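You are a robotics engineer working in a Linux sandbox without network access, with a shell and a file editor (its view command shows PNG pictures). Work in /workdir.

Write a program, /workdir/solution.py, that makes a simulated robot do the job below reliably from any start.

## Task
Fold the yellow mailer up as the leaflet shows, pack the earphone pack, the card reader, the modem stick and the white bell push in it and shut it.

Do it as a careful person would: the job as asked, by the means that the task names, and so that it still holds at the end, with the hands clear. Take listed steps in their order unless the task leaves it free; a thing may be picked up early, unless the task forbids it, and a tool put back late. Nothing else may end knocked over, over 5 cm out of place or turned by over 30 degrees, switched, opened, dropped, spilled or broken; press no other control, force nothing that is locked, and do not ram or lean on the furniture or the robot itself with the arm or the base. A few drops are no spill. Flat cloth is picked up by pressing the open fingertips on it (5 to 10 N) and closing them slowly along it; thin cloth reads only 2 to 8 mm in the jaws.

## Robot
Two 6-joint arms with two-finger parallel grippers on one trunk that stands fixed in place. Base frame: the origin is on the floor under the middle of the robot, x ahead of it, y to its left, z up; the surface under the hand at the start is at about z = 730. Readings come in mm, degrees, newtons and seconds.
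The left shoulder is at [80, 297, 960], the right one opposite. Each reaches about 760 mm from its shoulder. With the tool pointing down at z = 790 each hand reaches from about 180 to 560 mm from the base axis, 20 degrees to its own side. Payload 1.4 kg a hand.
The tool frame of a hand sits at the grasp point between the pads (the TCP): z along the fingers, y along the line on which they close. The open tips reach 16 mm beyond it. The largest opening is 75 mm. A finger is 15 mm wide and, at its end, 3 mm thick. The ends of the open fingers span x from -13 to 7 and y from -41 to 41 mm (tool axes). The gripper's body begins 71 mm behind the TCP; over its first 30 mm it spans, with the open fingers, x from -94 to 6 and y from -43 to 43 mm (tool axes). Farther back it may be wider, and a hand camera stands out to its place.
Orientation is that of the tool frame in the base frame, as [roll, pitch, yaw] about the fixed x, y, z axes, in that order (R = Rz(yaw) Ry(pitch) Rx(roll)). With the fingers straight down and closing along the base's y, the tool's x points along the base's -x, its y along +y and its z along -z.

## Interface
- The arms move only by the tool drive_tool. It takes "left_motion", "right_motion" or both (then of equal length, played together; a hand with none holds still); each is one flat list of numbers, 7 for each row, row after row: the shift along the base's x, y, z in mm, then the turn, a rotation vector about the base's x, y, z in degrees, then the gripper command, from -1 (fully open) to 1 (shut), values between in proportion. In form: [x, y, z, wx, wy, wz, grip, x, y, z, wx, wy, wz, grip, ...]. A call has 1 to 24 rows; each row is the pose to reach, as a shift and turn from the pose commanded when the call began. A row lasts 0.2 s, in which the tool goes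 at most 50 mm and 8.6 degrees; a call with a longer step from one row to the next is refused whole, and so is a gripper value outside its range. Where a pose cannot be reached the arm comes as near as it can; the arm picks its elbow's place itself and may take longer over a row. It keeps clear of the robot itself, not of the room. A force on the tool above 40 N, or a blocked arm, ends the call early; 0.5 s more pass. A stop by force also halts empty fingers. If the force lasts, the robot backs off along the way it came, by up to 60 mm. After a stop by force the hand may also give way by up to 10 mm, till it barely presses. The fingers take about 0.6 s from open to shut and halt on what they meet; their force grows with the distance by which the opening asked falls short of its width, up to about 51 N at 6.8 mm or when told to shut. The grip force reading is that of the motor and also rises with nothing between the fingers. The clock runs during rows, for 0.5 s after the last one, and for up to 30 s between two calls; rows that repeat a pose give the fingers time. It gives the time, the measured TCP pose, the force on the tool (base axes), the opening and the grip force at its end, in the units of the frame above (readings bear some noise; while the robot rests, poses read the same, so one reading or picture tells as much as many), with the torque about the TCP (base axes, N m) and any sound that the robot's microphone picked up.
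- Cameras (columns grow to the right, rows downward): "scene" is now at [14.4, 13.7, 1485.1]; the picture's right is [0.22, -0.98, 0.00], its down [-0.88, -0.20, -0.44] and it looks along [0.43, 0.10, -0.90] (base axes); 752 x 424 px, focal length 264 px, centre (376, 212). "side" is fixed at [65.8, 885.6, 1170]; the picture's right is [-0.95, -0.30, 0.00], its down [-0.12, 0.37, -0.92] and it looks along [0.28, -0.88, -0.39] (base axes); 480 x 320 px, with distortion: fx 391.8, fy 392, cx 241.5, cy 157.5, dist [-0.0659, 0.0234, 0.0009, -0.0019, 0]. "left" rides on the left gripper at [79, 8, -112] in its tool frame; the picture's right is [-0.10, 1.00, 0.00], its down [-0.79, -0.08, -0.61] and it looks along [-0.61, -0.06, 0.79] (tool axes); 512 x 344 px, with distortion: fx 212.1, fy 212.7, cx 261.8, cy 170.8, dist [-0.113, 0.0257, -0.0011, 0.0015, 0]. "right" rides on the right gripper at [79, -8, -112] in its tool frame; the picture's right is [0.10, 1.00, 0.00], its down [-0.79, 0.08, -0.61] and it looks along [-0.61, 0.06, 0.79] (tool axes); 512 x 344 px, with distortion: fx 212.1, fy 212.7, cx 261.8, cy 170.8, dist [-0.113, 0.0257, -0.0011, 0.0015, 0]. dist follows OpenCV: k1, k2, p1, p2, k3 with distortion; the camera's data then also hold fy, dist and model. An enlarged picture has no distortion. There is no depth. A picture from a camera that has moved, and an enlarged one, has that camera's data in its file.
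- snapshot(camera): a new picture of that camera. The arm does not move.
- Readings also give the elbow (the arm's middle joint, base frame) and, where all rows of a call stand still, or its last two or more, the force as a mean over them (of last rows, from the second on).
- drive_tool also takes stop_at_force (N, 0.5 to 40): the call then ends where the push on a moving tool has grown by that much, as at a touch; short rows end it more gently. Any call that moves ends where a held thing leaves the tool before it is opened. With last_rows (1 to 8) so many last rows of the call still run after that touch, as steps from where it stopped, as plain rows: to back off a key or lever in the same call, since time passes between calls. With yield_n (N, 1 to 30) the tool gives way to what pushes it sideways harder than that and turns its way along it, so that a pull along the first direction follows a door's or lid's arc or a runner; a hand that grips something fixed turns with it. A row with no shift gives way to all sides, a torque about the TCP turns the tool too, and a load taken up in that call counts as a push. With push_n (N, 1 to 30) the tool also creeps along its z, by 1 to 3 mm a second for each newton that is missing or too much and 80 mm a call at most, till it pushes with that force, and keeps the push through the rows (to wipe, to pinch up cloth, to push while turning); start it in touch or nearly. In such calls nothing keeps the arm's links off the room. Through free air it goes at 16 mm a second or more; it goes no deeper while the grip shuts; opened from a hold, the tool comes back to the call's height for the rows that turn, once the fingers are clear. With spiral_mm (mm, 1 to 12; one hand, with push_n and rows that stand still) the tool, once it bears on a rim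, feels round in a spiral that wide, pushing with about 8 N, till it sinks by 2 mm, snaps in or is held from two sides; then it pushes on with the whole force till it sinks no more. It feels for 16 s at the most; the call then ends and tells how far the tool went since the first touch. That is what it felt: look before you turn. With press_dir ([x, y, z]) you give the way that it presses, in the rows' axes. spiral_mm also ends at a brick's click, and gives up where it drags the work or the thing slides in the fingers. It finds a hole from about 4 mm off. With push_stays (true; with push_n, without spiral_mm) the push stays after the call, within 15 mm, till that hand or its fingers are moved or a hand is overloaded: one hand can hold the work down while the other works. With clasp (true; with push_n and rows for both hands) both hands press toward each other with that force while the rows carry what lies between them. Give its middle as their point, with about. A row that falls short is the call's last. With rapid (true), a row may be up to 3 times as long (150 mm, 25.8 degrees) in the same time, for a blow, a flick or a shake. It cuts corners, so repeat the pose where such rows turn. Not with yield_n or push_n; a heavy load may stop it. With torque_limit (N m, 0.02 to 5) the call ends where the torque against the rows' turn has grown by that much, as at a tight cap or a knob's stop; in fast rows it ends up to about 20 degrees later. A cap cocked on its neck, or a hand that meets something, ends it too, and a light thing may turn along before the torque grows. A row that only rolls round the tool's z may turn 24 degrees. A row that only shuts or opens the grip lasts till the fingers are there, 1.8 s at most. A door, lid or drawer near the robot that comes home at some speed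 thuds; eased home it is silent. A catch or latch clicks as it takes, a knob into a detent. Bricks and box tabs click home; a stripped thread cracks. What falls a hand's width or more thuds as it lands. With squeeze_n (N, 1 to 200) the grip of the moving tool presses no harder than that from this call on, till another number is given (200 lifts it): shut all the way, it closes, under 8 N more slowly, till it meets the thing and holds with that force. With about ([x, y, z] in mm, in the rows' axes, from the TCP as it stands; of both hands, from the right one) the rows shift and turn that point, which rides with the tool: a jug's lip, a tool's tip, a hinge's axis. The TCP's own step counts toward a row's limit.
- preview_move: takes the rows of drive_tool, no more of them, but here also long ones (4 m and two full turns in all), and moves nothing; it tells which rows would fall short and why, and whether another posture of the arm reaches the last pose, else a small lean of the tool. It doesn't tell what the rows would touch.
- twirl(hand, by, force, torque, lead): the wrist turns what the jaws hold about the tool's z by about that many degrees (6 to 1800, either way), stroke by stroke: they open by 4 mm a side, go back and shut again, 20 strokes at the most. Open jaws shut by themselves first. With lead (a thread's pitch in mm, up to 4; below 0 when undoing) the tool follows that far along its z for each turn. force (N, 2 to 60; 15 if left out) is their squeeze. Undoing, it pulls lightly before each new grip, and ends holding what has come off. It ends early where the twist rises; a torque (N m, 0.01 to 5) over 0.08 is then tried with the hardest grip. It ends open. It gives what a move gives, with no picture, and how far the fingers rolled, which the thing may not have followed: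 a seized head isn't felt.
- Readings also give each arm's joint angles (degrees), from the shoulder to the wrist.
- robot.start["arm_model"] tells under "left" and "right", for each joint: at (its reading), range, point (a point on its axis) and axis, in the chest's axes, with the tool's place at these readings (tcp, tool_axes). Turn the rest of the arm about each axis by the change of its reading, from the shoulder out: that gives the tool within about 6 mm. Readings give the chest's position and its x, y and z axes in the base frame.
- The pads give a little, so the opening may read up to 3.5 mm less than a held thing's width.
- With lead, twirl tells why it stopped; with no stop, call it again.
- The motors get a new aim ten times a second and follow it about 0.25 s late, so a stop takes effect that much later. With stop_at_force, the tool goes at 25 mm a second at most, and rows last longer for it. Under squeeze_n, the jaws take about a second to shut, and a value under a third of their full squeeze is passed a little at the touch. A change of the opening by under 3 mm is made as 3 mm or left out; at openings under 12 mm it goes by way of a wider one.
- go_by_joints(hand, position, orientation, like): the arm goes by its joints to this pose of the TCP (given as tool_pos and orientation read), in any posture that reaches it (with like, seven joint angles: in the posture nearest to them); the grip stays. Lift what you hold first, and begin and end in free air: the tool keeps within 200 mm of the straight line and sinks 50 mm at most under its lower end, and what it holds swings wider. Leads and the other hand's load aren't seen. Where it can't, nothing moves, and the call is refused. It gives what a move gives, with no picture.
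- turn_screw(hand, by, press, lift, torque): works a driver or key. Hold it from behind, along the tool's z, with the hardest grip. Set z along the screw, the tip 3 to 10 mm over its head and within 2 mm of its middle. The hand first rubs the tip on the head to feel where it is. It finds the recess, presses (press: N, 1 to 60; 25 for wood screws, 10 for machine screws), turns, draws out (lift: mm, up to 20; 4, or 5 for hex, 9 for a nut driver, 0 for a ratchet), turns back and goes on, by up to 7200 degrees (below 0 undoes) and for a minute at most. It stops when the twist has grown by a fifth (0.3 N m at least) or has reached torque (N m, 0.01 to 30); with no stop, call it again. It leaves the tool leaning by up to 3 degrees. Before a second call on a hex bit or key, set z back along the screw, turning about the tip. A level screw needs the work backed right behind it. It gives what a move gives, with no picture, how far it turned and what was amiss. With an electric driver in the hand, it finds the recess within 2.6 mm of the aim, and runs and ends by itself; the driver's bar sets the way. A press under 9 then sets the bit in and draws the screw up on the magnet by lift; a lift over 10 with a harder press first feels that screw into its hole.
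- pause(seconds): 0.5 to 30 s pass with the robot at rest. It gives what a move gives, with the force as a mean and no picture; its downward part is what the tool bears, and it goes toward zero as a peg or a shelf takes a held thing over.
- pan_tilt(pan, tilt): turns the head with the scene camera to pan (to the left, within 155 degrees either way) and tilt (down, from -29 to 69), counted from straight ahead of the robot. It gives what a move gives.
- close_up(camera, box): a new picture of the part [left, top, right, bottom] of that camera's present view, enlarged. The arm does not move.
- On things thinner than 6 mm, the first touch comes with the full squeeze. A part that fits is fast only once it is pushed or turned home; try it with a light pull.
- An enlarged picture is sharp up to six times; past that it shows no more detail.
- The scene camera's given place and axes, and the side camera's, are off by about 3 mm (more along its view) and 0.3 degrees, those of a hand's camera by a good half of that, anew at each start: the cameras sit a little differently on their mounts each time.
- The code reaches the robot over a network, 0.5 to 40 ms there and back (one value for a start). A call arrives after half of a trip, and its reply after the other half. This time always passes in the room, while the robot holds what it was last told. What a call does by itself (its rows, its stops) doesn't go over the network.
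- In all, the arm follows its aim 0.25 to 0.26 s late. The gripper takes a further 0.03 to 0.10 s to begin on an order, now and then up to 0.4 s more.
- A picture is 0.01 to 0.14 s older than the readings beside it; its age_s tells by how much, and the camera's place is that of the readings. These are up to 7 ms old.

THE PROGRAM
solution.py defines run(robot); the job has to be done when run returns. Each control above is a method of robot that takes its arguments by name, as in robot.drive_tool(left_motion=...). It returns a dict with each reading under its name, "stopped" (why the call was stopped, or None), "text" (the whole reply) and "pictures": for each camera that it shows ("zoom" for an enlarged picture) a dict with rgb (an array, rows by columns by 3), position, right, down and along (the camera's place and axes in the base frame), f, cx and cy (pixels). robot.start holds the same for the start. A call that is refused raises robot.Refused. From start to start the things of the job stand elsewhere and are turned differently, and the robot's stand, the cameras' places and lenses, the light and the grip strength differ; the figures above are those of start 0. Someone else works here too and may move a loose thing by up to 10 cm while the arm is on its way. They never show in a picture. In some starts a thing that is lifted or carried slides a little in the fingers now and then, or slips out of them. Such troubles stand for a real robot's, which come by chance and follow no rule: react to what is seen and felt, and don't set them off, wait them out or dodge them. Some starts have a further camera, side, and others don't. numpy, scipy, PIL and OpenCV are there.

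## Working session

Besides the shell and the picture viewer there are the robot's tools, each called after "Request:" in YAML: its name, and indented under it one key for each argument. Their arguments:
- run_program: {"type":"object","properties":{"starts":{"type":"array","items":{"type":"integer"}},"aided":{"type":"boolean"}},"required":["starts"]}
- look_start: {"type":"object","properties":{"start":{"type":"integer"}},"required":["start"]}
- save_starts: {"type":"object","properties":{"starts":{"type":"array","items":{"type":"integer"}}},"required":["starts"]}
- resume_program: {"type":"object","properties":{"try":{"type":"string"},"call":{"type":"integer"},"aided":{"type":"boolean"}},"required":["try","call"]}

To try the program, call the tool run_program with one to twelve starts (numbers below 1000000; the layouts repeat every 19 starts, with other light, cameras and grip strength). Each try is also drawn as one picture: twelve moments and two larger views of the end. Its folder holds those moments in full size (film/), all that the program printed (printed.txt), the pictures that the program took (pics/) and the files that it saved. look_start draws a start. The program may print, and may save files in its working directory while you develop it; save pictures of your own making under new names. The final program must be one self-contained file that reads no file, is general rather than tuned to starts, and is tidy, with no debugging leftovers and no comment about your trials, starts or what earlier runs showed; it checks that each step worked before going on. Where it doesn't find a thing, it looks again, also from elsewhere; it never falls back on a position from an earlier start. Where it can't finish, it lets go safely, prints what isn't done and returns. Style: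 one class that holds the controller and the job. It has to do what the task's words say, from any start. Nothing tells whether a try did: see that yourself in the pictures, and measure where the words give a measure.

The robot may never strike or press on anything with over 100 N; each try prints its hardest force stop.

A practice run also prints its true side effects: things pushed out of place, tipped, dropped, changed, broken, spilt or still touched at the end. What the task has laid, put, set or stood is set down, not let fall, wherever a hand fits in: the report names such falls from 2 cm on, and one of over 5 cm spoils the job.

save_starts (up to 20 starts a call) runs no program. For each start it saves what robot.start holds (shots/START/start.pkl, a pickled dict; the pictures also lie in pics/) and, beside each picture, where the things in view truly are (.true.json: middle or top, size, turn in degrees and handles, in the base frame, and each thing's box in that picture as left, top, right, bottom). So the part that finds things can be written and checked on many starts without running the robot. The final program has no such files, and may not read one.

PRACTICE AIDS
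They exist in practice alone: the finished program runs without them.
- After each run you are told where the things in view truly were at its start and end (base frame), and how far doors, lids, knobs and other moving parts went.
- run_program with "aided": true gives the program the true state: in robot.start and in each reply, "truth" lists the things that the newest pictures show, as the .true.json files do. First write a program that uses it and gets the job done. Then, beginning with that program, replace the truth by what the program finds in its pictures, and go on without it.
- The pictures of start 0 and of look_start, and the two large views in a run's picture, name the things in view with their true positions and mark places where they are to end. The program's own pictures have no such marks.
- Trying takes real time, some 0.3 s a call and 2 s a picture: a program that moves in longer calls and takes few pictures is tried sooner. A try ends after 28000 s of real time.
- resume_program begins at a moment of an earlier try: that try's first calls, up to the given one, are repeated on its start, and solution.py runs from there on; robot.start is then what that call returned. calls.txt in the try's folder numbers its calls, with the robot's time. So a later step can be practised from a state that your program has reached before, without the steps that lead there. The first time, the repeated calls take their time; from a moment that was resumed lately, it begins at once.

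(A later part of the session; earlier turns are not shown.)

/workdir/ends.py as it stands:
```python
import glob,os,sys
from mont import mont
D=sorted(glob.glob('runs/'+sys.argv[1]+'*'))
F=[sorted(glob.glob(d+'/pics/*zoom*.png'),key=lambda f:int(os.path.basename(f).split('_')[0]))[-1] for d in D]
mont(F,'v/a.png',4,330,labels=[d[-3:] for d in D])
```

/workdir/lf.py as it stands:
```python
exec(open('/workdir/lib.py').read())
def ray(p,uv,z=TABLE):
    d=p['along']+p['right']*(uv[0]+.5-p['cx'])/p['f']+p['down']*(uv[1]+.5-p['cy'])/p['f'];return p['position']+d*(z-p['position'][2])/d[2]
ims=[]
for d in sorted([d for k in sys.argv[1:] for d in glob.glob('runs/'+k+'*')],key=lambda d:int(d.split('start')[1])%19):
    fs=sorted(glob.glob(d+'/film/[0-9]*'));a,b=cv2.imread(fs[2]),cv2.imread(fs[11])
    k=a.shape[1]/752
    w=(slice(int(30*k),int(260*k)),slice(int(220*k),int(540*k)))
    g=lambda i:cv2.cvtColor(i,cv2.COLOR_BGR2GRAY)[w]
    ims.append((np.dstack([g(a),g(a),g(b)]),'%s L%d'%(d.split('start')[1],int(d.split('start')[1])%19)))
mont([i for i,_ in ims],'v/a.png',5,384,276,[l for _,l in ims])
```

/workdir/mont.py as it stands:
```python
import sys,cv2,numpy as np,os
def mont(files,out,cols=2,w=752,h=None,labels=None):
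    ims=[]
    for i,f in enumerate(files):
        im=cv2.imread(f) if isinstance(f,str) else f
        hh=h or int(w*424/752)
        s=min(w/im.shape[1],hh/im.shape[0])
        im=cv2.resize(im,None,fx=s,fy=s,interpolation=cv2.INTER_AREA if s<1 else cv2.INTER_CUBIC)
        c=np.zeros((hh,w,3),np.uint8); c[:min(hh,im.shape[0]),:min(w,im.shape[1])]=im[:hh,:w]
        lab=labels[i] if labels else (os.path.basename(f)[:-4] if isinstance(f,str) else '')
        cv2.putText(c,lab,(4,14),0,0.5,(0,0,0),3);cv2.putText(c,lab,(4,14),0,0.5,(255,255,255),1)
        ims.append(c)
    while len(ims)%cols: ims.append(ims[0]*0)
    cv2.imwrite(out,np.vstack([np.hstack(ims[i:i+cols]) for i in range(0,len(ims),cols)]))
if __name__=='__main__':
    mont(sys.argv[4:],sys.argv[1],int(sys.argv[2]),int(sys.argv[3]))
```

Request:
run_program:
  starts: [324,325,326,327,328,329,330,331,332,333]

```text
start 324: the program ran to its end; ended at 742 s after 516 calls; force stops 0; side effects: none; picture: runs/101_start324/film.png
truly, at the start (base frame, mm): yellow mailer middle [362.0, -62.0, 731.0], turned -83.0 degrees; earphone pack middle [345.0, -421.0, 738.0], turned -170.0 degrees; yellow mailer inside top [366.0, -62.0, 733.0], turned -83.0 degrees; card reader middle [473.0, -358.0, 738.0], turned 61.0 degrees; modem stick middle [595.0, 179.0, 738.0], turned 110.0 degrees; white bell push middle [476.0, 193.0, 739.0], turned -128.0 degrees; yellow mailer right inner wall middle [385.0, -260.0, 731.0], turned to 0.0 degrees (shut 90.0, open 0.0); yellow mailer right wall top middle [381.0, -226.0, 731.0], turned to 0.0 degrees (shut 90.0, open 0.0); yellow mailer right outer wall middle [377.0, -191.0, 731.0], turned to 0.0 degrees (shut 90.0, open 0.0); yellow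 mailer right front ear middle [285.0, -195.0, 731.0], turned to -0.0 degrees (shut 90.0, open 0.0); yellow mailer right back ear middle [467.0, -173.0, 731.0], turned to 0.0 degrees (shut 90.0, open 0.0); yellow mailer front wall middle [270.0, -73.0, 731.0], turned to 0.0 degrees (shut 90.0, open 0.0); yellow mailer back wall middle [454.0, -51.0, 731.0], turned to -0.0 degrees (shut 90.0, open 0.0); yellow mailer right lid wing middle [559.0, -150.0, 731.0], turned to 0.0 degrees (shut 90.0, open 0.0); yellow mailer lid middle [545.0, -41.0, 731.0], turned to -0.0 degrees (shut 90.0, open 0.0); yellow mailer left inner wall middle [338.0, 135.0, 731.0], turned to 0.0 degrees (shut 90.0, open 0.0)
truly, at the end (base frame, mm): yellow mailer middle [414.0, 1.0, 731.0], turned -90.0 degrees; earphone pack middle [408.0, -28.0, 741.0], turned -90.0 degrees; yellow mailer inside top [418.0, 1.0, 733.0], turned -90.0 degrees; card reader middle [407.0, 38.0, 741.0], turned 88.0 degrees; modem stick middle [450.0, 49.0, 741.0], turned 92.0 degrees; white bell push middle [456.0, -45.0, 742.0], turned -91.0 degrees; yellow mailer left wall top middle [414.0, 96.0, 795.0], turned to 88.6 degrees (shut 90.0, open 0.0); yellow mailer left front ear middle [380.0, 96.0, 762.0], turned to 89.5 degrees (shut 90.0, open 0.0); yellow mailer left outer wall middle [414.0, 100.0, 763.0], turned to 89.6 degrees (shut 90.0, open 0.0); yellow mailer right wall top middle [413.0, -94.0, 795.0], turned to 88.9 degrees (shut 90.0, open 0.0); yellow mailer right front ear middle [378.0, -94.0, 762.0], turned to 89.5 degrees (shut 90.0, open 0.0); yellow mailer left inner wall middle [414.0, 92.0, 764.0], turned to 90.7 degrees (shut 90.0, open 0.0); yellow mailer left lid wing middle [414.0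, 86.0, 769.0], turned to 95.7 degrees (shut 90.0, open 0.0); yellow mailer right outer wall middle [413.0, -97.0, 763.0], turned to 89.6 degrees (shut 90.0, open 0.0); yellow mailer left back ear middle [448.0, 96.0, 761.0], turned to 89.6 degrees (shut 90.0, open 0.0); yellow mailer right inner wall middle [413.0, -90.0, 764.0], turned to 90.4 degrees (shut 90.0, open 0.0)
truly, parts that move: yellow mailer right inner wall turns from 90 (shut) to 0 (open) degrees: 0 at the start, 0 to 102.2 on the way, 90.4 at the end; yellow mailer right wall top turns from 90 (shut) to 0 (open) degrees: 0 at the start, -0.2 to 89.1 on the way, 88.9 at the end; yellow mailer right outer wall turns from 90 (shut) to 0 (open) degrees: 0 at the start, -0.2 to 90.6 on the way, 89.6 at the end; yellow mailer right front ear turns from 90 (shut) to 0 (open) degrees: -0 at the start, -7.2 to 162.2 on the way, 89.5 at the end; yellow mailer right back ear turns from 90 (shut) to 0 (open) degrees: 0 at the start, -0.5 to 158.1 on the way, 89.5 at the end; yellow mailer front wall turns from 90 (shut) to 0 (open) degrees: 0 at the start, 0 to 138.3 on the way, 89.2 at the end; yellow mailer back wall turns from 90 (shut) to 0 (open) degrees: -0 at the start, -0 to 91.2 on the way, 91.2 at the end; yellow mailer right lid wing turns from 90 (shut) to 0 (open) degrees: 0 at the start, 0 to 161.6 on the way, 95.3 at the end
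setting the modem stick aside: the fingers closed beside the modem stick
The mailer is folded, packed and shut.

start 325: the program ran to its end; ended at 670 s after 460 calls; force stops 0; side effects: none; picture: runs/101_start325/film.png
truly, at the start (base frame, mm): yellow mailer middle [393.0, -27.0, 731.0], turned -77.0 degrees; earphone pack middle [358.0, -360.0, 738.0], turned 102.0 degrees; yellow mailer inside top [397.0, -26.0, 733.0], turned -77.0 degrees; card reader middle [565.0, -293.0, 738.0], turned -111.0 degrees; modem stick middle [506.0, 327.0, 738.0], turned 56.0 degrees; white bell push middle [399.0, 404.0, 739.0], turned 138.0 degrees; yellow mailer left inner wall middle [348.0, 167.0, 731.0], turned to 0.0 degrees (shut 90.0, open 0.0); yellow mailer left wall top middle [356.0, 134.0, 731.0], turned to 0.0 degrees (shut 90.0, open 0.0); yellow mailer left outer wall middle [364.0, 100.0, 731.0], turned to 0.0 degrees (shut 90.0, open 0.0); yellow mailer left back ear middle [455.0, 113.0, 731.0], turned to 0.0 degrees (shut 90.0, open 0.0); yellow mailer left front ear middle [276.0, 72.0, 731.0], turned to -0.0 degrees (shut 90.0, open 0.0); yellow mailer left lid wing middle [549.0, 122.0, 731.0], turned to 0.0 degrees (shut 90.0, open 0.0); yellow mailer right front ear middle [331.0, -167.0, 731.0], turned to -0.0 degrees (shut 90.0, open 0.0); yellow mailer front wall middle [302.0, -48.0, 731.0], turned to 0.0 degrees (shut 90.0, open 0.0); yellow mailer right outer wall middle [422.0, -154.0, 731.0], turned to 0.0 degrees (shut 90.0, open 0.0); yellow mailer back wall middle [483.0, -6.0, 731.0], turned to -0.0 degrees (shut 90.0, open 0.0)
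truly, at the end (base frame, mm): yellow mailer middle [407.0, -1.0, 731.0], turned -91.0 degrees; earphone pack middle [400.0, -47.0, 741.0], turned 87.0 degrees; yellow mailer inside top [411.0, -1.0, 733.0], turned -91.0 degrees; card reader middle [399.0, 33.0, 741.0], turned -91.0 degrees; modem stick middle [447.0, 36.0, 741.0], turned -92.0 degrees; white bell push middle [447.0, -49.0, 742.0], turned 86.0 degrees; yellow mailer left wall top middle [410.0, 94.0, 795.0], turned to 88.7 degrees (shut 90.0, open 0.0); yellow mailer right wall top middle [405.0, -96.0, 795.0], turned to 88.2 degrees (shut 90.0, open 0.0); yellow mailer left front ear middle [375.0, 95.0, 762.0], turned to 89.5 degrees (shut 90.0, open 0.0); yellow mailer right front ear middle [371.0, -95.0, 762.0], turned to 89.5 degrees (shut 90.0, open 0.0); yellow mailer left outer wall middle [410.0, 98.0, 763.0], turned to 89.6 degrees (shut 90.0, open 0.0); yellow mailer right outer wall middle [405.0, -99.0, 763.0], turned to 89.6 degrees (shut 90.0, open 0.0); yellow mailer left inner wall middle [410.0, 90.0, 764.0], turned to 90.6 degrees (shut 90.0, open 0.0); yellow mailer right inner wall middle [405.0, -92.0, 764.0], turned to 91.2 degrees (shut 90.0, open 0.0); yellow mailer right lid wing middle [405.0, -86.0, 769.0], turned to 94.4 degrees (shut 90.0, open 0.0); yellow mailer left lid wing middle [410.0, 83.0, 769.0], turned to 98.1 degrees (shut 90.0, open 0.0)
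truly, parts that move: yellow mailer left inner wall turns from 90 (shut) to 0 (open) degrees: 0 at the start, 0 to 111.2 on the way, 90.6 at the end; yellow mailer left wall top turns from 90 (shut) to 0 (open) degrees: 0 at the start, -0.2 to 90.3 on the way, 88.7 at the end; yellow mailer left outer wall turns from 90 (shut) to 0 (open) degrees: 0 at the start, -0.1 to 90.6 on the way, 89.6 at the end; yellow mailer left back ear turns from 90 (shut) to 0 (open) degrees: 0 at the start, -0.9 to 151 on the way, 89.6 at the end; yellow mailer left front ear turns from 90 (shut) to 0 (open) degrees: -0 at the start, -7.2 to 158.1 on the way, 89.5 at the end; yellow mailer left lid wing turns from 90 (shut) to 0 (open) degrees: 0 at the start, -0.1 to 166.5 on the way, 98.1 at the end; yellow mailer right front ear turns from 90 (shut) to 0 (open) degrees: -0 at the start, -7.2 to 159.7 on the way, 89.5 at the end; yellow mailer front wall turns from 90 (shut) to 0 (open) degrees: 0 at the start, 0 to 138.3 on the way, 89.2 at the end
The mailer is folded, packed and shut.

start 326: the program ran to its end; ended at 798 s after 544 calls; force stops 0; side effects: none; picture: runs/101_start326/film.png
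truly, at the start (base frame, mm): yellow mailer middle [341.0, 69.0, 731.0], turned -76.0 degrees; earphone pack middle [355.0, -269.0, 738.0], turned 170.0 degrees; yellow mailer inside top [345.0, 70.0, 733.0], turned -76.0 degrees; card reader middle [558.0, -220.0, 738.0], turned 94.0 degrees; modem stick middle [464.0, 338.0, 738.0], turned 138.0 degrees; white bell push middle [566.0, 408.0, 739.0], turned -34.0 degrees; yellow mailer left outer wall middle [309.0, 195.0, 731.0], turned to 0.0 degrees (shut 90.0, open 0.0); yellow mailer left wall top middle [300.0, 229.0, 731.0], turned to 0.0 degrees (shut 90.0, open 0.0); yellow mailer left back ear middle [400.0, 210.0, 731.0], turned to 0.0 degrees (shut 90.0, open 0.0); yellow mailer left inner wall middle [292.0, 262.0, 731.0], turned to 0.0 degrees (shut 90.0, open 0.0); yellow mailer right front ear middle [282.0, -72.0, 731.0], turned to -0.0 degrees (shut 90.0, open 0.0); yellow mailer left front ear middle [222.0, 165.0, 731.0], turned to -0.0 degrees (shut 90.0, open 0.0); yellow mailer back wall middle [431.0, 92.0, 731.0], turned to -0.0 degrees (shut 90.0, open 0.0); yellow mailer left lid wing middle [493.0, 221.0, 731.0], turned to 0.0 degrees (shut 90.0, open 0.0); yellow mailer right outer wall middle [373.0, -57.0, 731.0], turned to 0.0 degrees (shut 90.0, open 0.0); yellow mailer front wall middle [251.0, 46.0, 731.0], turned to 0.0 degrees (shut 90.0, open 0.0)
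truly, at the end (base frame, mm): yellow mailer middle [410.0, 3.0, 731.0], turned -90.0 degrees; earphone pack middle [403.0, -33.0, 741.0], turned -89.0 degrees; yellow mailer inside top [414.0, 3.0, 733.0], turned -90.0 degrees; card reader middle [404.0, 36.0, 741.0], turned 91.0 degrees; modem stick middle [449.0, 48.0, 741.0], turned 91.0 degrees; white bell push middle [450.0, -42.0, 742.0], turned -90.0 degrees; yellow mailer left wall top middle [409.0, 98.0, 795.0], turned to 89.6 degrees (shut 90.0, open 0.0); yellow mailer right wall top middle [410.0, -92.0, 795.0], turned to 88.1 degrees (shut 90.0, open 0.0); yellow mailer left front ear middle [375.0, 98.0, 762.0], turned to 89.5 degrees (shut 90.0, open 0.0); yellow mailer right front ear middle [376.0, -92.0, 762.0], turned to 89.5 degrees (shut 90.0, open 0.0); yellow mailer left outer wall middle [409.0, 102.0, 763.0], turned to 89.6 degrees (shut 90.0, open 0.0); yellow mailer right outer wall middle [410.0, -95.0, 763.0], turned to 89.6 degrees (shut 90.0, open 0.0); yellow mailer left inner wall middle [409.0, 95.0, 764.0], turned to 89.8 degrees (shut 90.0, open 0.0); yellow mailer right inner wall middle [410.0, -88.0, 764.0], turned to 91.2 degrees (shut 90.0, open 0.0); yellow mailer left lid wing middle [410.0, 88.0, 769.0], turned to 95.1 degrees (shut 90.0, open 0.0); yellow mailer right lid wing middle [411.0, -81.0, 769.0], turned to 95.7 degrees (shut 90.0, open 0.0)
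truly, parts that move: yellow mailer left outer wall turns from 90 (shut) to 0 (open) degrees: 0 at the start, -0.4 to 90.6 on the way, 89.6 at the end; yellow mailer left wall top turns from 90 (shut) to 0 (open) degrees: 0 at the start, -0.2 to 91 on the way, 89.6 at the end; yellow mailer left back ear turns from 90 (shut) to 0 (open) degrees: 0 at the start, -1.1 to 151.7 on the way, 89.6 at the end; yellow mailer left inner wall turns from 90 (shut) to 0 (open) degrees: 0 at the start, 0 to 110.6 on the way, 89.8 at the end; yellow mailer right front ear turns from 90 (shut) to 0 (open) degrees: -0 at the start, -6.6 to 162.1 on the way, 89.5 at the end; yellow mailer left front ear turns from 90 (shut) to 0 (open) degrees: -0 at the start, -6.6 to 158.6 on the way, 89.5 at the end; yellow mailer back wall turns from 90 (shut) to 0 (open) degrees: -0 at the start, -0 to 91.2 on the way, 90.9 at the end; yellow mailer left lid wing turns from 90 (shut) to 0 (open) degrees: 0 at the start, -0.5 to 162.8 on the way, 95.1 at the end
starting the walls: right hand out of reach, approached as far as the arm can in row 8 (row 8: the arm would meet the robot's body; short by 4.0 mm and 0.0 degrees)
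starting the walls: the edge slipped off the finger
The mailer is folded, packed and shut.

start 327: the program ran to its end; ended at 732 s after 517 calls; force stops 0; side effects: none; picture: runs/101_start327/film.png
truly, at the start (base frame, mm): yellow mailer middle [409.0, -74.0, 731.0], turned -95.0 degrees; earphone pack middle [264.0, -315.0, 738.0], turned -105.0 degrees; yellow mailer inside top [413.0, -74.0, 733.0], turned -95.0 degrees; card reader middle [438.0, -457.0, 738.0], turned -132.0 degrees; modem stick middle [370.0, 271.0, 738.0], turned -105.0 degrees; white bell push middle [521.0, 169.0, 739.0], turned 97.0 degrees; yellow mailer left front ear middle [328.0, 56.0, 731.0], turned to -0.0 degrees (shut 90.0, open 0.0); yellow mailer front wall middle [317.0, -66.0, 731.0], turned to 0.0 degrees (shut 90.0, open 0.0); yellow mailer right front ear middle [308.0, -188.0, 731.0], turned to -0.0 degrees (shut 90.0, open 0.0); yellow mailer left outer wall middle [420.0, 56.0, 731.0], turned to 0.0 degrees (shut 90.0, open 0.0); yellow mailer left wall top middle [423.0, 91.0, 731.0], turned to 0.0 degrees (shut 90.0, open 0.0); yellow mailer right outer wall middle [399.0, -203.0, 731.0], turned to 0.0 degrees (shut 90.0, open 0.0); yellow mailer left inner wall middle [425.0, 125.0, 731.0], turned to 0.0 degrees (shut 90.0, open 0.0); yellow mailer right wall top middle [396.0, -238.0, 731.0], turned to 0.0 degrees (shut 90.0, open 0.0); yellow mailer right inner wall middle [393.0, -272.0, 731.0], turned to 0.0 degrees (shut 90.0, open 0.0); yellow mailer right back ear middle [491.0, -203.0, 731.0], turned to 0.0 degrees (shut 90.0, open 0.0)
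truly, at the end (base frame, mm): yellow mailer middle [418.0, 0.0, 731.0], turned -91.0 degrees; earphone pack middle [412.0, -34.0, 741.0], turned -92.0 degrees; yellow mailer inside top [422.0, 0.0, 733.0], turned -91.0 degrees; card reader middle [411.0, 37.0, 741.0], turned -92.0 degrees; modem stick middle [455.0, 42.0, 741.0], turned -96.0 degrees; white bell push middle [458.0, -44.0, 742.0], turned 89.0 degrees; yellow mailer right wall top middle [416.0, -96.0, 795.0], turned to 84.3 degrees (shut 90.0, open 0.0); yellow mailer right front ear middle [382.0, -95.0, 762.0], turned to 89.5 degrees (shut 90.0, open 0.0); yellow mailer left wall top middle [421.0, 95.0, 795.0], turned to 88.5 degrees (shut 90.0, open 0.0); yellow mailer left front ear middle [386.0, 96.0, 762.0], turned to 89.5 degrees (shut 90.0, open 0.0); yellow mailer right outer wall middle [416.0, -99.0, 763.0], turned to 89.6 degrees (shut 90.0, open 0.0); yellow mailer right inner wall middle [416.0, -92.0, 764.0], turned to 95.0 degrees (shut 90.0, open 0.0); yellow mailer left outer wall middle [421.0, 98.0, 763.0], turned to 89.6 degrees (shut 90.0, open 0.0); yellow mailer right lid wing middle [417.0, -85.0, 769.0], turned to 95.5 degrees (shut 90.0, open 0.0); yellow mailer left inner wall middle [421.0, 91.0, 764.0], turned to 90.8 degrees (shut 90.0, open 0.0); yellow mailer left lid wing middle [421.0, 85.0, 769.0], turned to 93.1 degrees (shut 90.0, open 0.0)
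truly, parts that move: yellow mailer left front ear turns from 90 (shut) to 0 (open) degrees: -0 at the start, -7.3 to 158.7 on the way, 89.5 at the end; yellow mailer front wall turns from 90 (shut) to 0 (open) degrees: 0 at the start, 0 to 138.3 on the way, 89.2 at the end; yellow mailer right front ear turns from 90 (shut) to 0 (open) degrees: -0 at the start, -7.3 to 160.6 on the way, 89.5 at the end; yellow mailer left outer wall turns from 90 (shut) to 0 (open) degrees: 0 at the start, -0.1 to 90.6 on the way, 89.6 at the end; yellow mailer left wall top turns from 90 (shut) to 0 (open) degrees: 0 at the start, -0.2 to 89.6 on the way, 88.5 at the end; yellow mailer right outer wall turns from 90 (shut) to 0 (open) degrees: 0 at the start, 0 to 90.5 on the way, 89.6 at the end; yellow mailer left inner wall turns from 90 (shut) to 0 (open) degrees: 0 at the start, 0 to 110.3 on the way, 90.8 at the end; yellow mailer right wall top turns from 90 (shut) to 0 (open) degrees: 0 at the start, -0.2 to 85.2 on the way, 84.3 at the end
The mailer is folded, packed and shut.

start 328: the program ran to its end; ended at 912 s after 629 calls; force stops 0; side effects: none; picture: runs/101_start328/film.png
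truly, at the start (base frame, mm): yellow mailer middle [239.0, -113.0, 731.0], turned -128.0 degrees; earphone pack middle [518.0, -387.0, 738.0], turned 145.0 degrees; yellow mailer inside top [242.0, -115.0, 733.0], turned -128.0 degrees; card reader middle [185.0, -451.0, 738.0], turned 27.0 degrees; modem stick middle [391.0, 305.0, 738.0], turned -120.0 degrees; white bell push middle [287.0, 239.0, 739.0], turned -66.0 degrees; yellow mailer left front ear middle [243.0, 40.0, 731.0], turned to -0.0 degrees (shut 90.0, open 0.0); yellow mailer left outer wall middle [320.0, -11.0, 731.0], turned to 0.0 degrees (shut 90.0, open 0.0); yellow mailer left wall top middle [341.0, 17.0, 731.0], turned to 0.0 degrees (shut 90.0, open 0.0); yellow mailer left inner wall middle [362.0, 43.0, 731.0], turned to 0.0 degrees (shut 90.0, open 0.0); yellow mailer front wall middle [166.0, -56.0, 731.0], turned to 0.0 degrees (shut 90.0, open 0.0); yellow mailer right lid wing middle [317.0, -314.0, 731.0], turned to 0.0 degrees (shut 90.0, open 0.0); yellow mailer left back ear middle [387.0, -74.0, 731.0], turned to 0.0 degrees (shut 90.0, open 0.0); yellow mailer right back ear middle [236.0, -266.0, 731.0], turned to 0.0 degrees (shut 90.0, open 0.0); yellow mailer back wall middle [312.0, -171.0, 731.0], turned to -0.0 degrees (shut 90.0, open 0.0); yellow mailer lid middle [384.0, -227.0, 731.0], turned to -0.0 degrees (shut 90.0, open 0.0)
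truly, at the end (base frame, mm): yellow mailer middle [413.0, 3.0, 731.0], turned -91.0 degrees; earphone pack middle [406.0, -32.0, 741.0], turned -91.0 degrees; yellow mailer inside top [417.0, 3.0, 733.0], turned -91.0 degrees; card reader middle [407.0, 36.0, 741.0], turned 89.0 degrees; modem stick middle [449.0, 49.0, 741.0], turned 95.0 degrees; white bell push middle [452.0, -38.0, 742.0], turned -92.0 degrees; yellow mailer left wall top middle [414.0, 98.0, 795.0], turned to 88.4 degrees (shut 90.0, open 0.0); yellow mailer left front ear middle [380.0, 98.0, 762.0], turned to 89.5 degrees (shut 90.0, open 0.0); yellow mailer right wall top middle [412.0, -92.0, 795.0], turned to 89.1 degrees (shut 90.0, open 0.0); yellow mailer left outer wall middle [414.0, 101.0, 763.0], turned to 89.6 degrees (shut 90.0, open 0.0); yellow mailer right outer wall middle [412.0, -96.0, 763.0], turned to 89.6 degrees (shut 90.0, open 0.0); yellow mailer left inner wall middle [414.0, 94.0, 764.0], turned to 91.0 degrees (shut 90.0, open 0.0); yellow mailer right inner wall middle [412.0, -89.0, 764.0], turned to 90.3 degrees (shut 90.0, open 0.0); yellow mailer left lid wing middle [414.0, 87.0, 769.0], turned to 95.6 degrees (shut 90.0, open 0.0); yellow mailer right lid wing middle [412.0, -82.0, 769.0], turned to 95.8 degrees (shut 90.0, open 0.0); yellow mailer left back ear middle [448.0, 97.0, 761.0], turned to 89.6 degrees (shut 90.0, open 0.0)
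truly, parts that move: yellow mailer left front ear turns from 90 (shut) to 0 (open) degrees: -0 at the start, -7.2 to 159.2 on the way, 89.5 at the end; yellow mailer left outer wall turns from 90 (shut) to 0 (open) degrees: 0 at the start, -0.2 to 91.7 on the way, 89.6 at the end; yellow mailer left wall top turns from 90 (shut) to 0 (open) degrees: 0 at the start, -0.3 to 89.8 on the way, 88.4 at the end; yellow mailer left inner wall turns from 90 (shut) to 0 (open) degrees: 0 at the start, 0 to 111.9 on the way, 91 at the end; yellow mailer front wall turns from 90 (shut) to 0 (open) degrees: 0 at the start, 0 to 138.3 on the way, 89.3 at the end; yellow mailer right lid wing turns from 90 (shut) to 0 (open) degrees: 0 at the start, 0 to 163.7 on the way, 95.8 at the end; yellow mailer left back ear turns from 90 (shut) to 0 (open) degrees: 0 at the start, -1.1 to 150.9 on the way, 89.6 at the end; yellow mailer right back ear turns from 90 (shut) to 0 (open) degrees: 0 at the start, -3.2 to 161.9 on the way, 89.5 at the end
packing the earphone pack: the fingers closed beside the earphone pack
The mailer is folded, packed and shut.

start 329: the program ran to its end; ended at 748 s after 517 calls; force stops 1, the hardest at 40 N; side effects: none; picture: runs/101_start329/film.png
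truly, at the start (base frame, mm): yellow mailer middle [389.0, -10.0, 731.0], turned -91.0 degrees; earphone pack middle [549.0, -370.0, 738.0], turned 3.0 degrees; yellow mailer inside top [393.0, -10.0, 733.0], turned -91.0 degrees; card reader middle [543.0, -234.0, 738.0], turned -74.0 degrees; modem stick middle [475.0, 277.0, 738.0], turned 90.0 degrees; white bell push middle [624.0, 239.0, 739.0], turned 139.0 degrees; yellow mailer right front ear middle [294.0, -130.0, 731.0], turned to -0.0 degrees (shut 90.0, open 0.0); yellow mailer right outer wall middle [385.0, -140.0, 731.0], turned to 0.0 degrees (shut 90.0, open 0.0); yellow mailer right wall top middle [384.0, -175.0, 731.0], turned to 0.0 degrees (shut 90.0, open 0.0); yellow mailer right inner wall middle [384.0, -209.0, 731.0], turned to 0.0 degrees (shut 90.0, open 0.0); yellow mailer front wall middle [296.0, -8.0, 731.0], turned to 0.0 degrees (shut 90.0, open 0.0); yellow mailer right back ear middle [477.0, -135.0, 731.0], turned to 0.0 degrees (shut 90.0, open 0.0); yellow mailer back wall middle [482.0, -13.0, 731.0], turned to -0.0 degrees (shut 90.0, open 0.0); yellow mailer left front ear middle [300.0, 114.0, 731.0], turned to -0.0 degrees (shut 90.0, open 0.0); yellow mailer left outer wall middle [392.0, 120.0, 731.0], turned to 0.0 degrees (shut 90.0, open 0.0); yellow mailer right lid wing middle [571.0, -125.0, 731.0], turned to 0.0 degrees (shut 90.0, open 0.0)
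truly, at the end (base frame, mm): yellow mailer middle [412.0, -2.0, 731.0], turned -90.0 degrees; earphone pack middle [405.0, -40.0, 741.0], turned 89.0 degrees; yellow mailer inside top [416.0, -2.0, 733.0], turned -90.0 degrees; card reader middle [405.0, 29.0, 741.0], turned -91.0 degrees; modem stick middle [448.0, 47.0, 741.0], turned 93.0 degrees; white bell push middle [450.0, -44.0, 742.0], turned 90.0 degrees; yellow mailer right wall top middle [413.0, -98.0, 795.0], turned to 88.5 degrees (shut 90.0, open 0.0); yellow mailer right front ear middle [378.0, -98.0, 762.0], turned to 89.5 degrees (shut 90.0, open 0.0); yellow mailer left wall top middle [412.0, 93.0, 795.0], turned to 88.6 degrees (shut 90.0, open 0.0); yellow mailer right outer wall middle [413.0, -101.0, 763.0], turned to 89.6 degrees (shut 90.0, open 0.0); yellow mailer left front ear middle [377.0, 92.0, 762.0], turned to 89.5 degrees (shut 90.0, open 0.0); yellow mailer right inner wall middle [413.0, -94.0, 764.0], turned to 90.8 degrees (shut 90.0, open 0.0); yellow mailer left outer wall middle [412.0, 96.0, 763.0], turned to 89.6 degrees (shut 90.0, open 0.0); yellow mailer right lid wing middle [413.0, -87.0, 769.0], turned to 95.7 degrees (shut 90.0, open 0.0); yellow mailer left inner wall middle [412.0, 89.0, 764.0], turned to 90.7 degrees (shut 90.0, open 0.0); yellow mailer left lid wing middle [412.0, 83.0, 769.0], turned to 94.4 degrees (shut 90.0, open 0.0)
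truly, parts that move: yellow mailer right front ear turns from 90 (shut) to 0 (open) degrees: -0 at the start, -6.6 to 159.7 on the way, 89.5 at the end; yellow mailer right outer wall turns from 90 (shut) to 0 (open) degrees: 0 at the start, -0.1 to 90.5 on the way, 89.6 at the end; yellow mailer right wall top turns from 90 (shut) to 0 (open) degrees: 0 at the start, -0.2 to 90.7 on the way, 88.5 at the end; yellow mailer right inner wall turns from 90 (shut) to 0 (open) degrees: 0 at the start, 0 to 100.2 on the way, 90.8 at the end; yellow mailer front wall turns from 90 (shut) to 0 (open) degrees: 0 at the start, 0 to 138 on the way, 89.2 at the end; yellow mailer right back ear turns from 90 (shut) to 0 (open) degrees: 0 at the start, -1.1 to 157.7 on the way, 89.5 at the end; yellow mailer back wall turns from 90 (shut) to 0 (open) degrees: -0 at the start, -0 to 91.2 on the way, 91.2 at the end; yellow mailer left front ear turns from 90 (shut) to 0 (open) degrees: -0 at the start, -6.6 to 157.3 on the way, 89.5 at the end
starting the walls: stopped in row 16 (left hand): the force on the tool passed its limit at 40 N (the readings are from after the stop); the commanded pose is now the measured one
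The mailer is folded, packed and shut.

start 330: the program ran to its end; ended at 873 s after 631 calls; force stops 0; side effects: none; picture: runs/101_start330/film.png
truly, at the start (base frame, mm): yellow mailer middle [236.0, -48.0, 731.0], turned -115.0 degrees; earphone pack middle [321.0, -312.0, 738.0], turned -74.0 degrees; yellow mailer inside top [240.0, -50.0, 733.0], turned -115.0 degrees; card reader middle [200.0, -342.0, 738.0], turned -95.0 degrees; modem stick middle [410.0, 236.0, 738.0], turned 118.0 degrees; white bell push middle [465.0, 358.0, 739.0], turned 92.0 degrees; yellow mailer left wall top middle [305.0, 102.0, 731.0], turned to 0.0 degrees (shut 90.0, open 0.0); yellow mailer left outer wall middle [290.0, 70.0, 731.0], turned to 0.0 degrees (shut 90.0, open 0.0); yellow mailer left inner wall middle [319.0, 133.0, 731.0], turned to 0.0 degrees (shut 90.0, open 0.0); yellow mailer left back ear middle [371.0, 25.0, 731.0], turned to 0.0 degrees (shut 90.0, open 0.0); yellow mailer right back ear middle [269.0, -197.0, 731.0], turned to 0.0 degrees (shut 90.0, open 0.0); yellow mailer back wall middle [321.0, -87.0, 731.0], turned to -0.0 degrees (shut 90.0, open 0.0); yellow mailer left front ear middle [204.0, 101.0, 731.0], turned to -0.0 degrees (shut 90.0, open 0.0); yellow mailer right lid wing middle [359.0, -225.0, 731.0], turned to 0.0 degrees (shut 90.0, open 0.0); yellow mailer lid middle [404.0, -125.0, 731.0], turned to -0.0 degrees (shut 90.0, open 0.0); yellow mailer right outer wall middle [182.0, -166.0, 731.0], turned to 0.0 degrees (shut 90.0, open 0.0)
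truly, at the end (base frame, mm): yellow mailer middle [413.0, 7.0, 731.0], turned -90.0 degrees; earphone pack middle [406.0, -26.0, 741.0], turned -89.0 degrees; yellow mailer inside top [417.0, 7.0, 733.0], turned -90.0 degrees; card reader middle [411.0, 47.0, 741.0], turned -89.0 degrees; modem stick middle [451.0, 54.0, 741.0], turned 95.0 degrees; white bell push middle [453.0, -39.0, 742.0], turned 91.0 degrees; yellow mailer left wall top middle [413.0, 103.0, 795.0], turned to 88.4 degrees (shut 90.0, open 0.0); yellow mailer left front ear middle [379.0, 103.0, 762.0], turned to 89.5 degrees (shut 90.0, open 0.0); yellow mailer left outer wall middle [413.0, 106.0, 763.0], turned to 89.6 degrees (shut 90.0, open 0.0); yellow mailer left inner wall middle [413.0, 99.0, 764.0], turned to 90.9 degrees (shut 90.0, open 0.0); yellow mailer right wall top middle [413.0, -88.0, 795.0], turned to 87.9 degrees (shut 90.0, open 0.0); yellow mailer left lid wing middle [413.0, 92.0, 769.0], turned to 95.7 degrees (shut 90.0, open 0.0); yellow mailer right front ear middle [379.0, -88.0, 762.0], turned to 89.5 degrees (shut 90.0, open 0.0); yellow mailer left back ear middle [446.0, 103.0, 761.0], turned to 89.6 degrees (shut 90.0, open 0.0); yellow mailer right outer wall middle [413.0, -91.0, 763.0], turned to 89.6 degrees (shut 90.0, open 0.0); yellow mailer right inner wall middle [413.0, -84.0, 764.0], turned to 91.4 degrees (shut 90.0, open 0.0)
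truly, parts that move: yellow mailer left wall top turns from 90 (shut) to 0 (open) degrees: 0 at the start, -0.2 to 89.7 on the way, 88.4 at the end; yellow mailer left outer wall turns from 90 (shut) to 0 (open) degrees: 0 at the start, -0.3 to 90.6 on the way, 89.6 at the end; yellow mailer left inner wall turns from 90 (shut) to 0 (open) degrees: 0 at the start, 0 to 110.1 on the way, 90.9 at the end; yellow mailer left back ear turns from 90 (shut) to 0 (open) degrees: 0 at the start, -1.4 to 150.6 on the way, 89.6 at the end; yellow mailer right back ear turns from 90 (shut) to 0 (open) degrees: 0 at the start, -1.7 to 160.2 on the way, 89.5 at the end; yellow mailer back wall turns from 90 (shut) to 0 (open) degrees: -0 at the start, -0 to 91.2 on the way, 91.2 at the end; yellow mailer left front ear turns from 90 (shut) to 0 (open) degrees: -0 at the start, -7.4 to 157.8 on the way, 89.5 at the end; yellow mailer right lid wing turns from 90 (shut) to 0 (open) degrees: 0 at the start, 0 to 161.4 on the way, 95.2 at the end
packing the earphone pack: the fingers closed beside the earphone pack
The mailer is folded, packed and shut.

start 331: the program ran to its end; ended at 764 s after 535 calls; force stops 0; side effects: none; picture: runs/101_start331/film.png
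truly, at the start (base frame, mm): yellow mailer middle [277.0, 9.0, 731.0], turned -113.0 degrees; earphone pack middle [411.0, -306.0, 738.0], turned -142.0 degrees; yellow mailer inside top [280.0, 8.0, 733.0], turned -113.0 degrees; card reader middle [295.0, -327.0, 738.0], turned -126.0 degrees; modem stick middle [587.0, 292.0, 738.0], turned 151.0 degrees; white bell push middle [393.0, 301.0, 739.0], turned 152.0 degrees; yellow mailer right back ear middle [313.0, -139.0, 731.0], turned to 0.0 degrees (shut 90.0, open 0.0); yellow mailer right outer wall middle [226.0, -110.0, 731.0], turned to 0.0 degrees (shut 90.0, open 0.0); yellow mailer right wall top middle [212.0, -142.0, 731.0], turned to 0.0 degrees (shut 90.0, open 0.0); yellow mailer right lid wing middle [404.0, -165.0, 731.0], turned to 0.0 degrees (shut 90.0, open 0.0); yellow mailer right inner wall middle [198.0, -174.0, 731.0], turned to 0.0 degrees (shut 90.0, open 0.0); yellow mailer back wall middle [362.0, -28.0, 731.0], turned to -0.0 degrees (shut 90.0, open 0.0); yellow mailer lid middle [446.0, -63.0, 731.0], turned to -0.0 degrees (shut 90.0, open 0.0); yellow mailer right front ear middle [144.0, -67.0, 731.0], turned to -0.0 degrees (shut 90.0, open 0.0); yellow mailer front wall middle [192.0, 46.0, 731.0], turned to 0.0 degrees (shut 90.0, open 0.0); yellow mailer tuck flap middle [527.0, -98.0, 731.0], turned to -0.0 degrees (shut 90.0, open 0.0)
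truly, at the end (base frame, mm): yellow mailer middle [414.0, 7.0, 731.0], turned -89.0 degrees; earphone pack middle [409.0, -29.0, 741.0], turned -89.0 degrees; yellow mailer inside top [418.0, 8.0, 733.0], turned -89.0 degrees; card reader middle [406.0, 44.0, 741.0], turned -90.0 degrees; modem stick middle [452.0, 56.0, 741.0], turned 99.0 degrees; white bell push middle [455.0, -39.0, 742.0], turned 86.0 degrees; yellow mailer left wall top middle [412.0, 103.0, 795.0], turned to 88.6 degrees (shut 90.0, open 0.0); yellow mailer left front ear middle [378.0, 102.0, 762.0], turned to 89.5 degrees (shut 90.0, open 0.0); yellow mailer left outer wall middle [412.0, 106.0, 763.0], turned to 89.6 degrees (shut 90.0, open 0.0); yellow mailer right wall top middle [415.0, -88.0, 795.0], turned to 87.9 degrees (shut 90.0, open 0.0); yellow mailer right front ear middle [381.0, -88.0, 762.0], turned to 89.5 degrees (shut 90.0, open 0.0); yellow mailer left inner wall middle [412.0, 99.0, 764.0], turned to 90.8 degrees (shut 90.0, open 0.0); yellow mailer left lid wing middle [413.0, 91.0, 769.0], turned to 97.7 degrees (shut 90.0, open 0.0); yellow mailer right outer wall middle [415.0, -91.0, 763.0], turned to 89.6 degrees (shut 90.0, open 0.0); yellow mailer left back ear middle [446.0, 103.0, 761.0], turned to 89.6 degrees (shut 90.0, open 0.0); yellow mailer right inner wall middle [415.0, -84.0, 764.0], turned to 91.4 degrees (shut 90.0, open 0.0)
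truly, parts that move: yellow mailer right back ear turns from 90 (shut) to 0 (open) degrees: 0 at the start, -0.3 to 160.3 on the way, 89.5 at the end; yellow mailer right outer wall turns from 90 (shut) to 0 (open) degrees: 0 at the start, 0 to 90.5 on the way, 89.6 at the end; yellow mailer right wall top turns from 90 (shut) to 0 (open) degrees: 0 at the start, -0.2 to 91.6 on the way, 87.9 at the end; yellow mailer right lid wing turns from 90 (shut) to 0 (open) degrees: 0 at the start, 0 to 160.1 on the way, 94.4 at the end; yellow mailer right inner wall turns from 90 (shut) to 0 (open) degrees: 0 at the start, 0 to 109.8 on the way, 91.4 at the end; yellow mailer back wall turns from 90 (shut) to 0 (open) degrees: -0 at the start, -0 to 91.2 on the way, 91.1 at the end; yellow mailer lid turns from 90 (shut) to 0 (open) degrees: -0 at the start, -4.7 to 91.1 on the way, 91.1 at the end; yellow mailer right front ear turns from 90 (shut) to 0 (open) degrees: -0 at the start, -5.1 to 161.2 on the way, 89.5 at the end
The mailer is folded, packed and shut.

start 332: the program ran to its end; ended at 802 s after 566 calls; force stops 0; side effects: none; picture: runs/101_start332/film.png
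truly, at the start (base frame, mm): yellow mailer middle [321.0, 44.0, 731.0], turned -105.0 degrees; earphone pack middle [381.0, -282.0, 738.0], turned -31.0 degrees; yellow mailer inside top [325.0, 43.0, 733.0], turned -105.0 degrees; card reader middle [554.0, -252.0, 738.0], turned 88.0 degrees; modem stick middle [501.0, 260.0, 738.0], turned -19.0 degrees; white bell push middle [260.0, 365.0, 739.0], turned 4.0 degrees; yellow mailer right outer wall middle [287.0, -81.0, 731.0], turned to 0.0 degrees (shut 90.0, open 0.0); yellow mailer right back ear middle [377.0, -98.0, 731.0], turned to 0.0 degrees (shut 90.0, open 0.0); yellow mailer right wall top middle [278.0, -115.0, 731.0], turned to 0.0 degrees (shut 90.0, open 0.0); yellow mailer right inner wall middle [269.0, -148.0, 731.0], turned to 0.0 degrees (shut 90.0, open 0.0); yellow mailer right front ear middle [200.0, -50.0, 731.0], turned to -0.0 degrees (shut 90.0, open 0.0); yellow mailer back wall middle [411.0, 20.0, 731.0], turned to -0.0 degrees (shut 90.0, open 0.0); yellow mailer right lid wing middle [471.0, -111.0, 731.0], turned to 0.0 degrees (shut 90.0, open 0.0); yellow mailer front wall middle [232.0, 68.0, 731.0], turned to 0.0 degrees (shut 90.0, open 0.0); yellow mailer left front ear middle [265.0, 186.0, 731.0], turned to -0.0 degrees (shut 90.0, open 0.0); yellow mailer left outer wall middle [355.0, 169.0, 731.0], turned to 0.0 degrees (shut 90.0, open 0.0)
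truly, at the end (base frame, mm): yellow mailer middle [417.0, 1.0, 731.0], turned -89.0 degrees; earphone pack middle [412.0, -36.0, 741.0], turned 91.0 degrees; yellow mailer inside top [421.0, 1.0, 733.0], turned -89.0 degrees; card reader middle [411.0, 36.0, 741.0], turned 90.0 degrees; modem stick middle [452.0, 47.0, 741.0], turned -94.0 degrees; white bell push middle [459.0, -40.0, 742.0], turned -95.0 degrees; yellow mailer left wall top middle [415.0, 96.0, 795.0], turned to 88.4 degrees (shut 90.0, open 0.0); yellow mailer left front ear middle [381.0, 95.0, 762.0], turned to 89.5 degrees (shut 90.0, open 0.0); yellow mailer right wall top middle [419.0, -94.0, 794.0], turned to 91.9 degrees (shut 90.0, open 0.0); yellow mailer left outer wall middle [415.0, 100.0, 763.0], turned to 89.6 degrees (shut 90.0, open 0.0); yellow mailer right outer wall middle [419.0, -98.0, 763.0], turned to 89.6 degrees (shut 90.0, open 0.0); yellow mailer left inner wall middle [415.0, 92.0, 764.0], turned to 91.0 degrees (shut 90.0, open 0.0); yellow mailer left lid wing middle [416.0, 88.0, 769.0], turned to 91.2 degrees (shut 90.0, open 0.0); yellow mailer right inner wall middle [419.0, -90.0, 763.0], turned to 87.5 degrees (shut 90.0, open 0.0); yellow mailer right lid wing middle [419.0, -84.0, 769.0], turned to 95.7 degrees (shut 90.0, open 0.0); yellow mailer left back ear middle [449.0, 97.0, 761.0], turned to 89.6 degrees (shut 90.0, open 0.0)
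truly, parts that move: yellow mailer right outer wall turns from 90 (shut) to 0 (open) degrees: 0 at the start, 0 to 90.5 on the way, 89.6 at the end; yellow mailer right back ear turns from 90 (shut) to 0 (open) degrees: 0 at the start, -0.3 to 160.2 on the way, 89.5 at the end; yellow mailer right wall top turns from 90 (shut) to 0 (open) degrees: 0 at the start, -0.3 to 93.1 on the way, 91.9 at the end; yellow mailer right inner wall turns from 90 (shut) to 0 (open) degrees: 0 at the start, 0 to 102.1 on the way, 87.5 at the end; yellow mailer right front ear turns from 90 (shut) to 0 (open) degrees: -0 at the start, -6.5 to 161.2 on the way, 89.5 at the end; yellow mailer back wall turns from 90 (shut) to 0 (open) degrees: -0 at the start, -0 to 91.2 on the way, 91.1 at the end; yellow mailer right lid wing turns from 90 (shut) to 0 (open) degrees: 0 at the start, 0 to 163.1 on the way, 95.7 at the end; yellow mailer front wall turns from 90 (shut) to 0 (open) degrees: 0 at the start, 0 to 137.9 on the way, 89.2 at the end
The mailer is folded, packed and shut.

start 333: the program ran to its end; ended at 760 s after 514 calls; force stops 0; side effects: none; picture: runs/101_start333/film.png
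truly, at the start (base frame, mm): yellow mailer middle [386.0, -26.0, 731.0], turned -85.0 degrees; earphone pack middle [257.0, -233.0, 738.0], turned 135.0 degrees; yellow mailer inside top [390.0, -26.0, 733.0], turned -85.0 degrees; card reader middle [569.0, -214.0, 738.0], turned -40.0 degrees; modem stick middle [561.0, 332.0, 738.0], turned 136.0 degrees; white bell push middle [293.0, 274.0, 739.0], turned 153.0 degrees; yellow mailer right outer wall middle [397.0, -156.0, 731.0], turned to 0.0 degrees (shut 90.0, open 0.0); yellow mailer right wall top middle [401.0, -191.0, 731.0], turned to 0.0 degrees (shut 90.0, open 0.0); yellow mailer right front ear middle [305.0, -156.0, 731.0], turned to -0.0 degrees (shut 90.0, open 0.0); yellow mailer right inner wall middle [404.0, -225.0, 731.0], turned to 0.0 degrees (shut 90.0, open 0.0); yellow mailer right back ear middle [488.0, -140.0, 731.0], turned to 0.0 degrees (shut 90.0, open 0.0); yellow mailer front wall middle [294.0, -34.0, 731.0], turned to 0.0 degrees (shut 90.0, open 0.0); yellow mailer left front ear middle [284.0, 88.0, 731.0], turned to -0.0 degrees (shut 90.0, open 0.0); yellow mailer left wall top middle [372.0, 138.0, 731.0], turned to 0.0 degrees (shut 90.0, open 0.0); yellow mailer left inner wall middle [369.0, 172.0, 731.0], turned to 0.0 degrees (shut 90.0, open 0.0); yellow mailer left outer wall middle [375.0, 103.0, 731.0], turned to 0.0 degrees (shut 90.0, open 0.0)
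truly, at the end (base frame, mm): yellow mailer middle [416.0, 3.0, 731.0], turned -90.0 degrees; earphone pack middle [411.0, -31.0, 741.0], turned -90.0 degrees; yellow mailer inside top [420.0, 3.0, 733.0], turned -90.0 degrees; card reader middle [411.0, 40.0, 741.0], turned 92.0 degrees; modem stick middle [453.0, 47.0, 741.0], turned 101.0 degrees; white bell push middle [460.0, -38.0, 742.0], turned 90.0 degrees; yellow mailer left wall top middle [415.0, 98.0, 795.0], turned to 88.3 degrees (shut 90.0, open 0.0); yellow mailer left front ear middle [381.0, 98.0, 762.0], turned to 89.5 degrees (shut 90.0, open 0.0); yellow mailer right wall top middle [417.0, -92.0, 795.0], turned to 89.8 degrees (shut 90.0, open 0.0); yellow mailer right front ear middle [382.0, -93.0, 762.0], turned to 89.5 degrees (shut 90.0, open 0.0); yellow mailer left outer wall middle [415.0, 101.0, 763.0], turned to 89.6 degrees (shut 90.0, open 0.0); yellow mailer right outer wall middle [417.0, -96.0, 763.0], turned to 89.6 degrees (shut 90.0, open 0.0); yellow mailer left inner wall middle [415.0, 94.0, 764.0], turned to 91.1 degrees (shut 90.0, open 0.0); yellow mailer right inner wall middle [417.0, -88.0, 764.0], turned to 89.6 degrees (shut 90.0, open 0.0); yellow mailer left lid wing middle [415.0, 88.0, 769.0], turned to 95.7 degrees (shut 90.0, open 0.0); yellow mailer right lid wing middle [417.0, -82.0, 769.0], turned to 94.9 degrees (shut 90.0, open 0.0)
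truly, parts that move: yellow mailer right outer wall turns from 90 (shut) to 0 (open) degrees: 0 at the start, -0.1 to 90.5 on the way, 89.6 at the end; yellow mailer right wall top turns from 90 (shut) to 0 (open) degrees: 0 at the start, -0.2 to 90.7 on the way, 89.8 at the end; yellow mailer right front ear turns from 90 (shut) to 0 (open) degrees: -0 at the start, -7.4 to 160.4 on the way, 89.5 at the end; yellow mailer right inner wall turns from 90 (shut) to 0 (open) degrees: 0 at the start, 0 to 103.4 on the way, 89.6 at the end; yellow mailer right back ear turns from 90 (shut) to 0 (open) degrees: 0 at the start, 0 to 161 on the way, 89.5 at the end; yellow mailer front wall turns from 90 (shut) to 0 (open) degrees: 0 at the start, 0 to 138.4 on the way, 89.2 at the end; yellow mailer left front ear turns from 90 (shut) to 0 (open) degrees: -0 at the start, -7.4 to 157 on the way, 89.5 at the end; yellow mailer left wall top turns from 90 (shut) to 0 (open) degrees: 0 at the start, -0.2 to 89.6 on the way, 88.3 at the end
The mailer is folded, packed and shut.
```

```bash
cd /workdir && python3 ends.py 101 && cp v/a.png v/b.png && python3 lf.py 101 && md5sum solution.py && grep -nE "open\(|pickle|np\.load|imread|imwrite|truth|\.save" solution.py; grep -niE "\b(trial|trials|earlier run|debug|todo|start [0-9]+)\b" solution.py; grep -nE "^class |^def |^import |^from " solution.py; python3 -m pyflakes solution.py 2>&1 | head
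```

```text
45c9ca6805599b268774633f69f68b37  solution.py
7:import contextlib
8:import itertools
9:import re
10:from collections import namedtuple
12:import cv2
13:import numpy as np
14:from scipy.spatial.transform import Rotation
63:def rot(vector):
67:def rx(angle):
71:def ry(angle):
75:def rz(angle):
79:def rotvec(matrix):
83:def sin(angle):
87:def cos(angle):
91:def unit(vector):
95:def between(a, b, part):
101:def chain(hand, joints):
116:def inverse(hand, point, rotation, tip, joints):
132:def arm_errors(hand, joints, camera=False):
140:def mailer_panels():
176:def panel_frames(pose, angles):
191:def on_flap(fold, angle, radius, gap=0.0):
201:def wall_fold(end, y):
206:def base_fold(y):
211:def lid_fold(y):
215:def flap_fold(lid, y):
219:def ear_fold(end, wall, height):
224:def wing_fold(lid, height):
229:def inside(outline, points):
236:def rim(outline, step):
248:def blank_rim(step):
259:def blank_at(pose):
264:def project(picture, points):
277:def displaced(picture, change, about):
284:def sample(image, pixels):
290:def side_states(hand):
297:def cut_edges(name):
309:def drawing(picture, pose, angles):
328:def misfit(picture, pose, angles):
333:def corners_of(thing):
338:def lying_at(thing, pose, place):
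344:def overlap(thing, other, along, across):
351:def on_plan(camera, points):
358:def clearance(aim, points):
368:class Unfinished(Exception):
372:class MailerJob:
1729:def run(robot):
python3.13: No module named pyflakes
```

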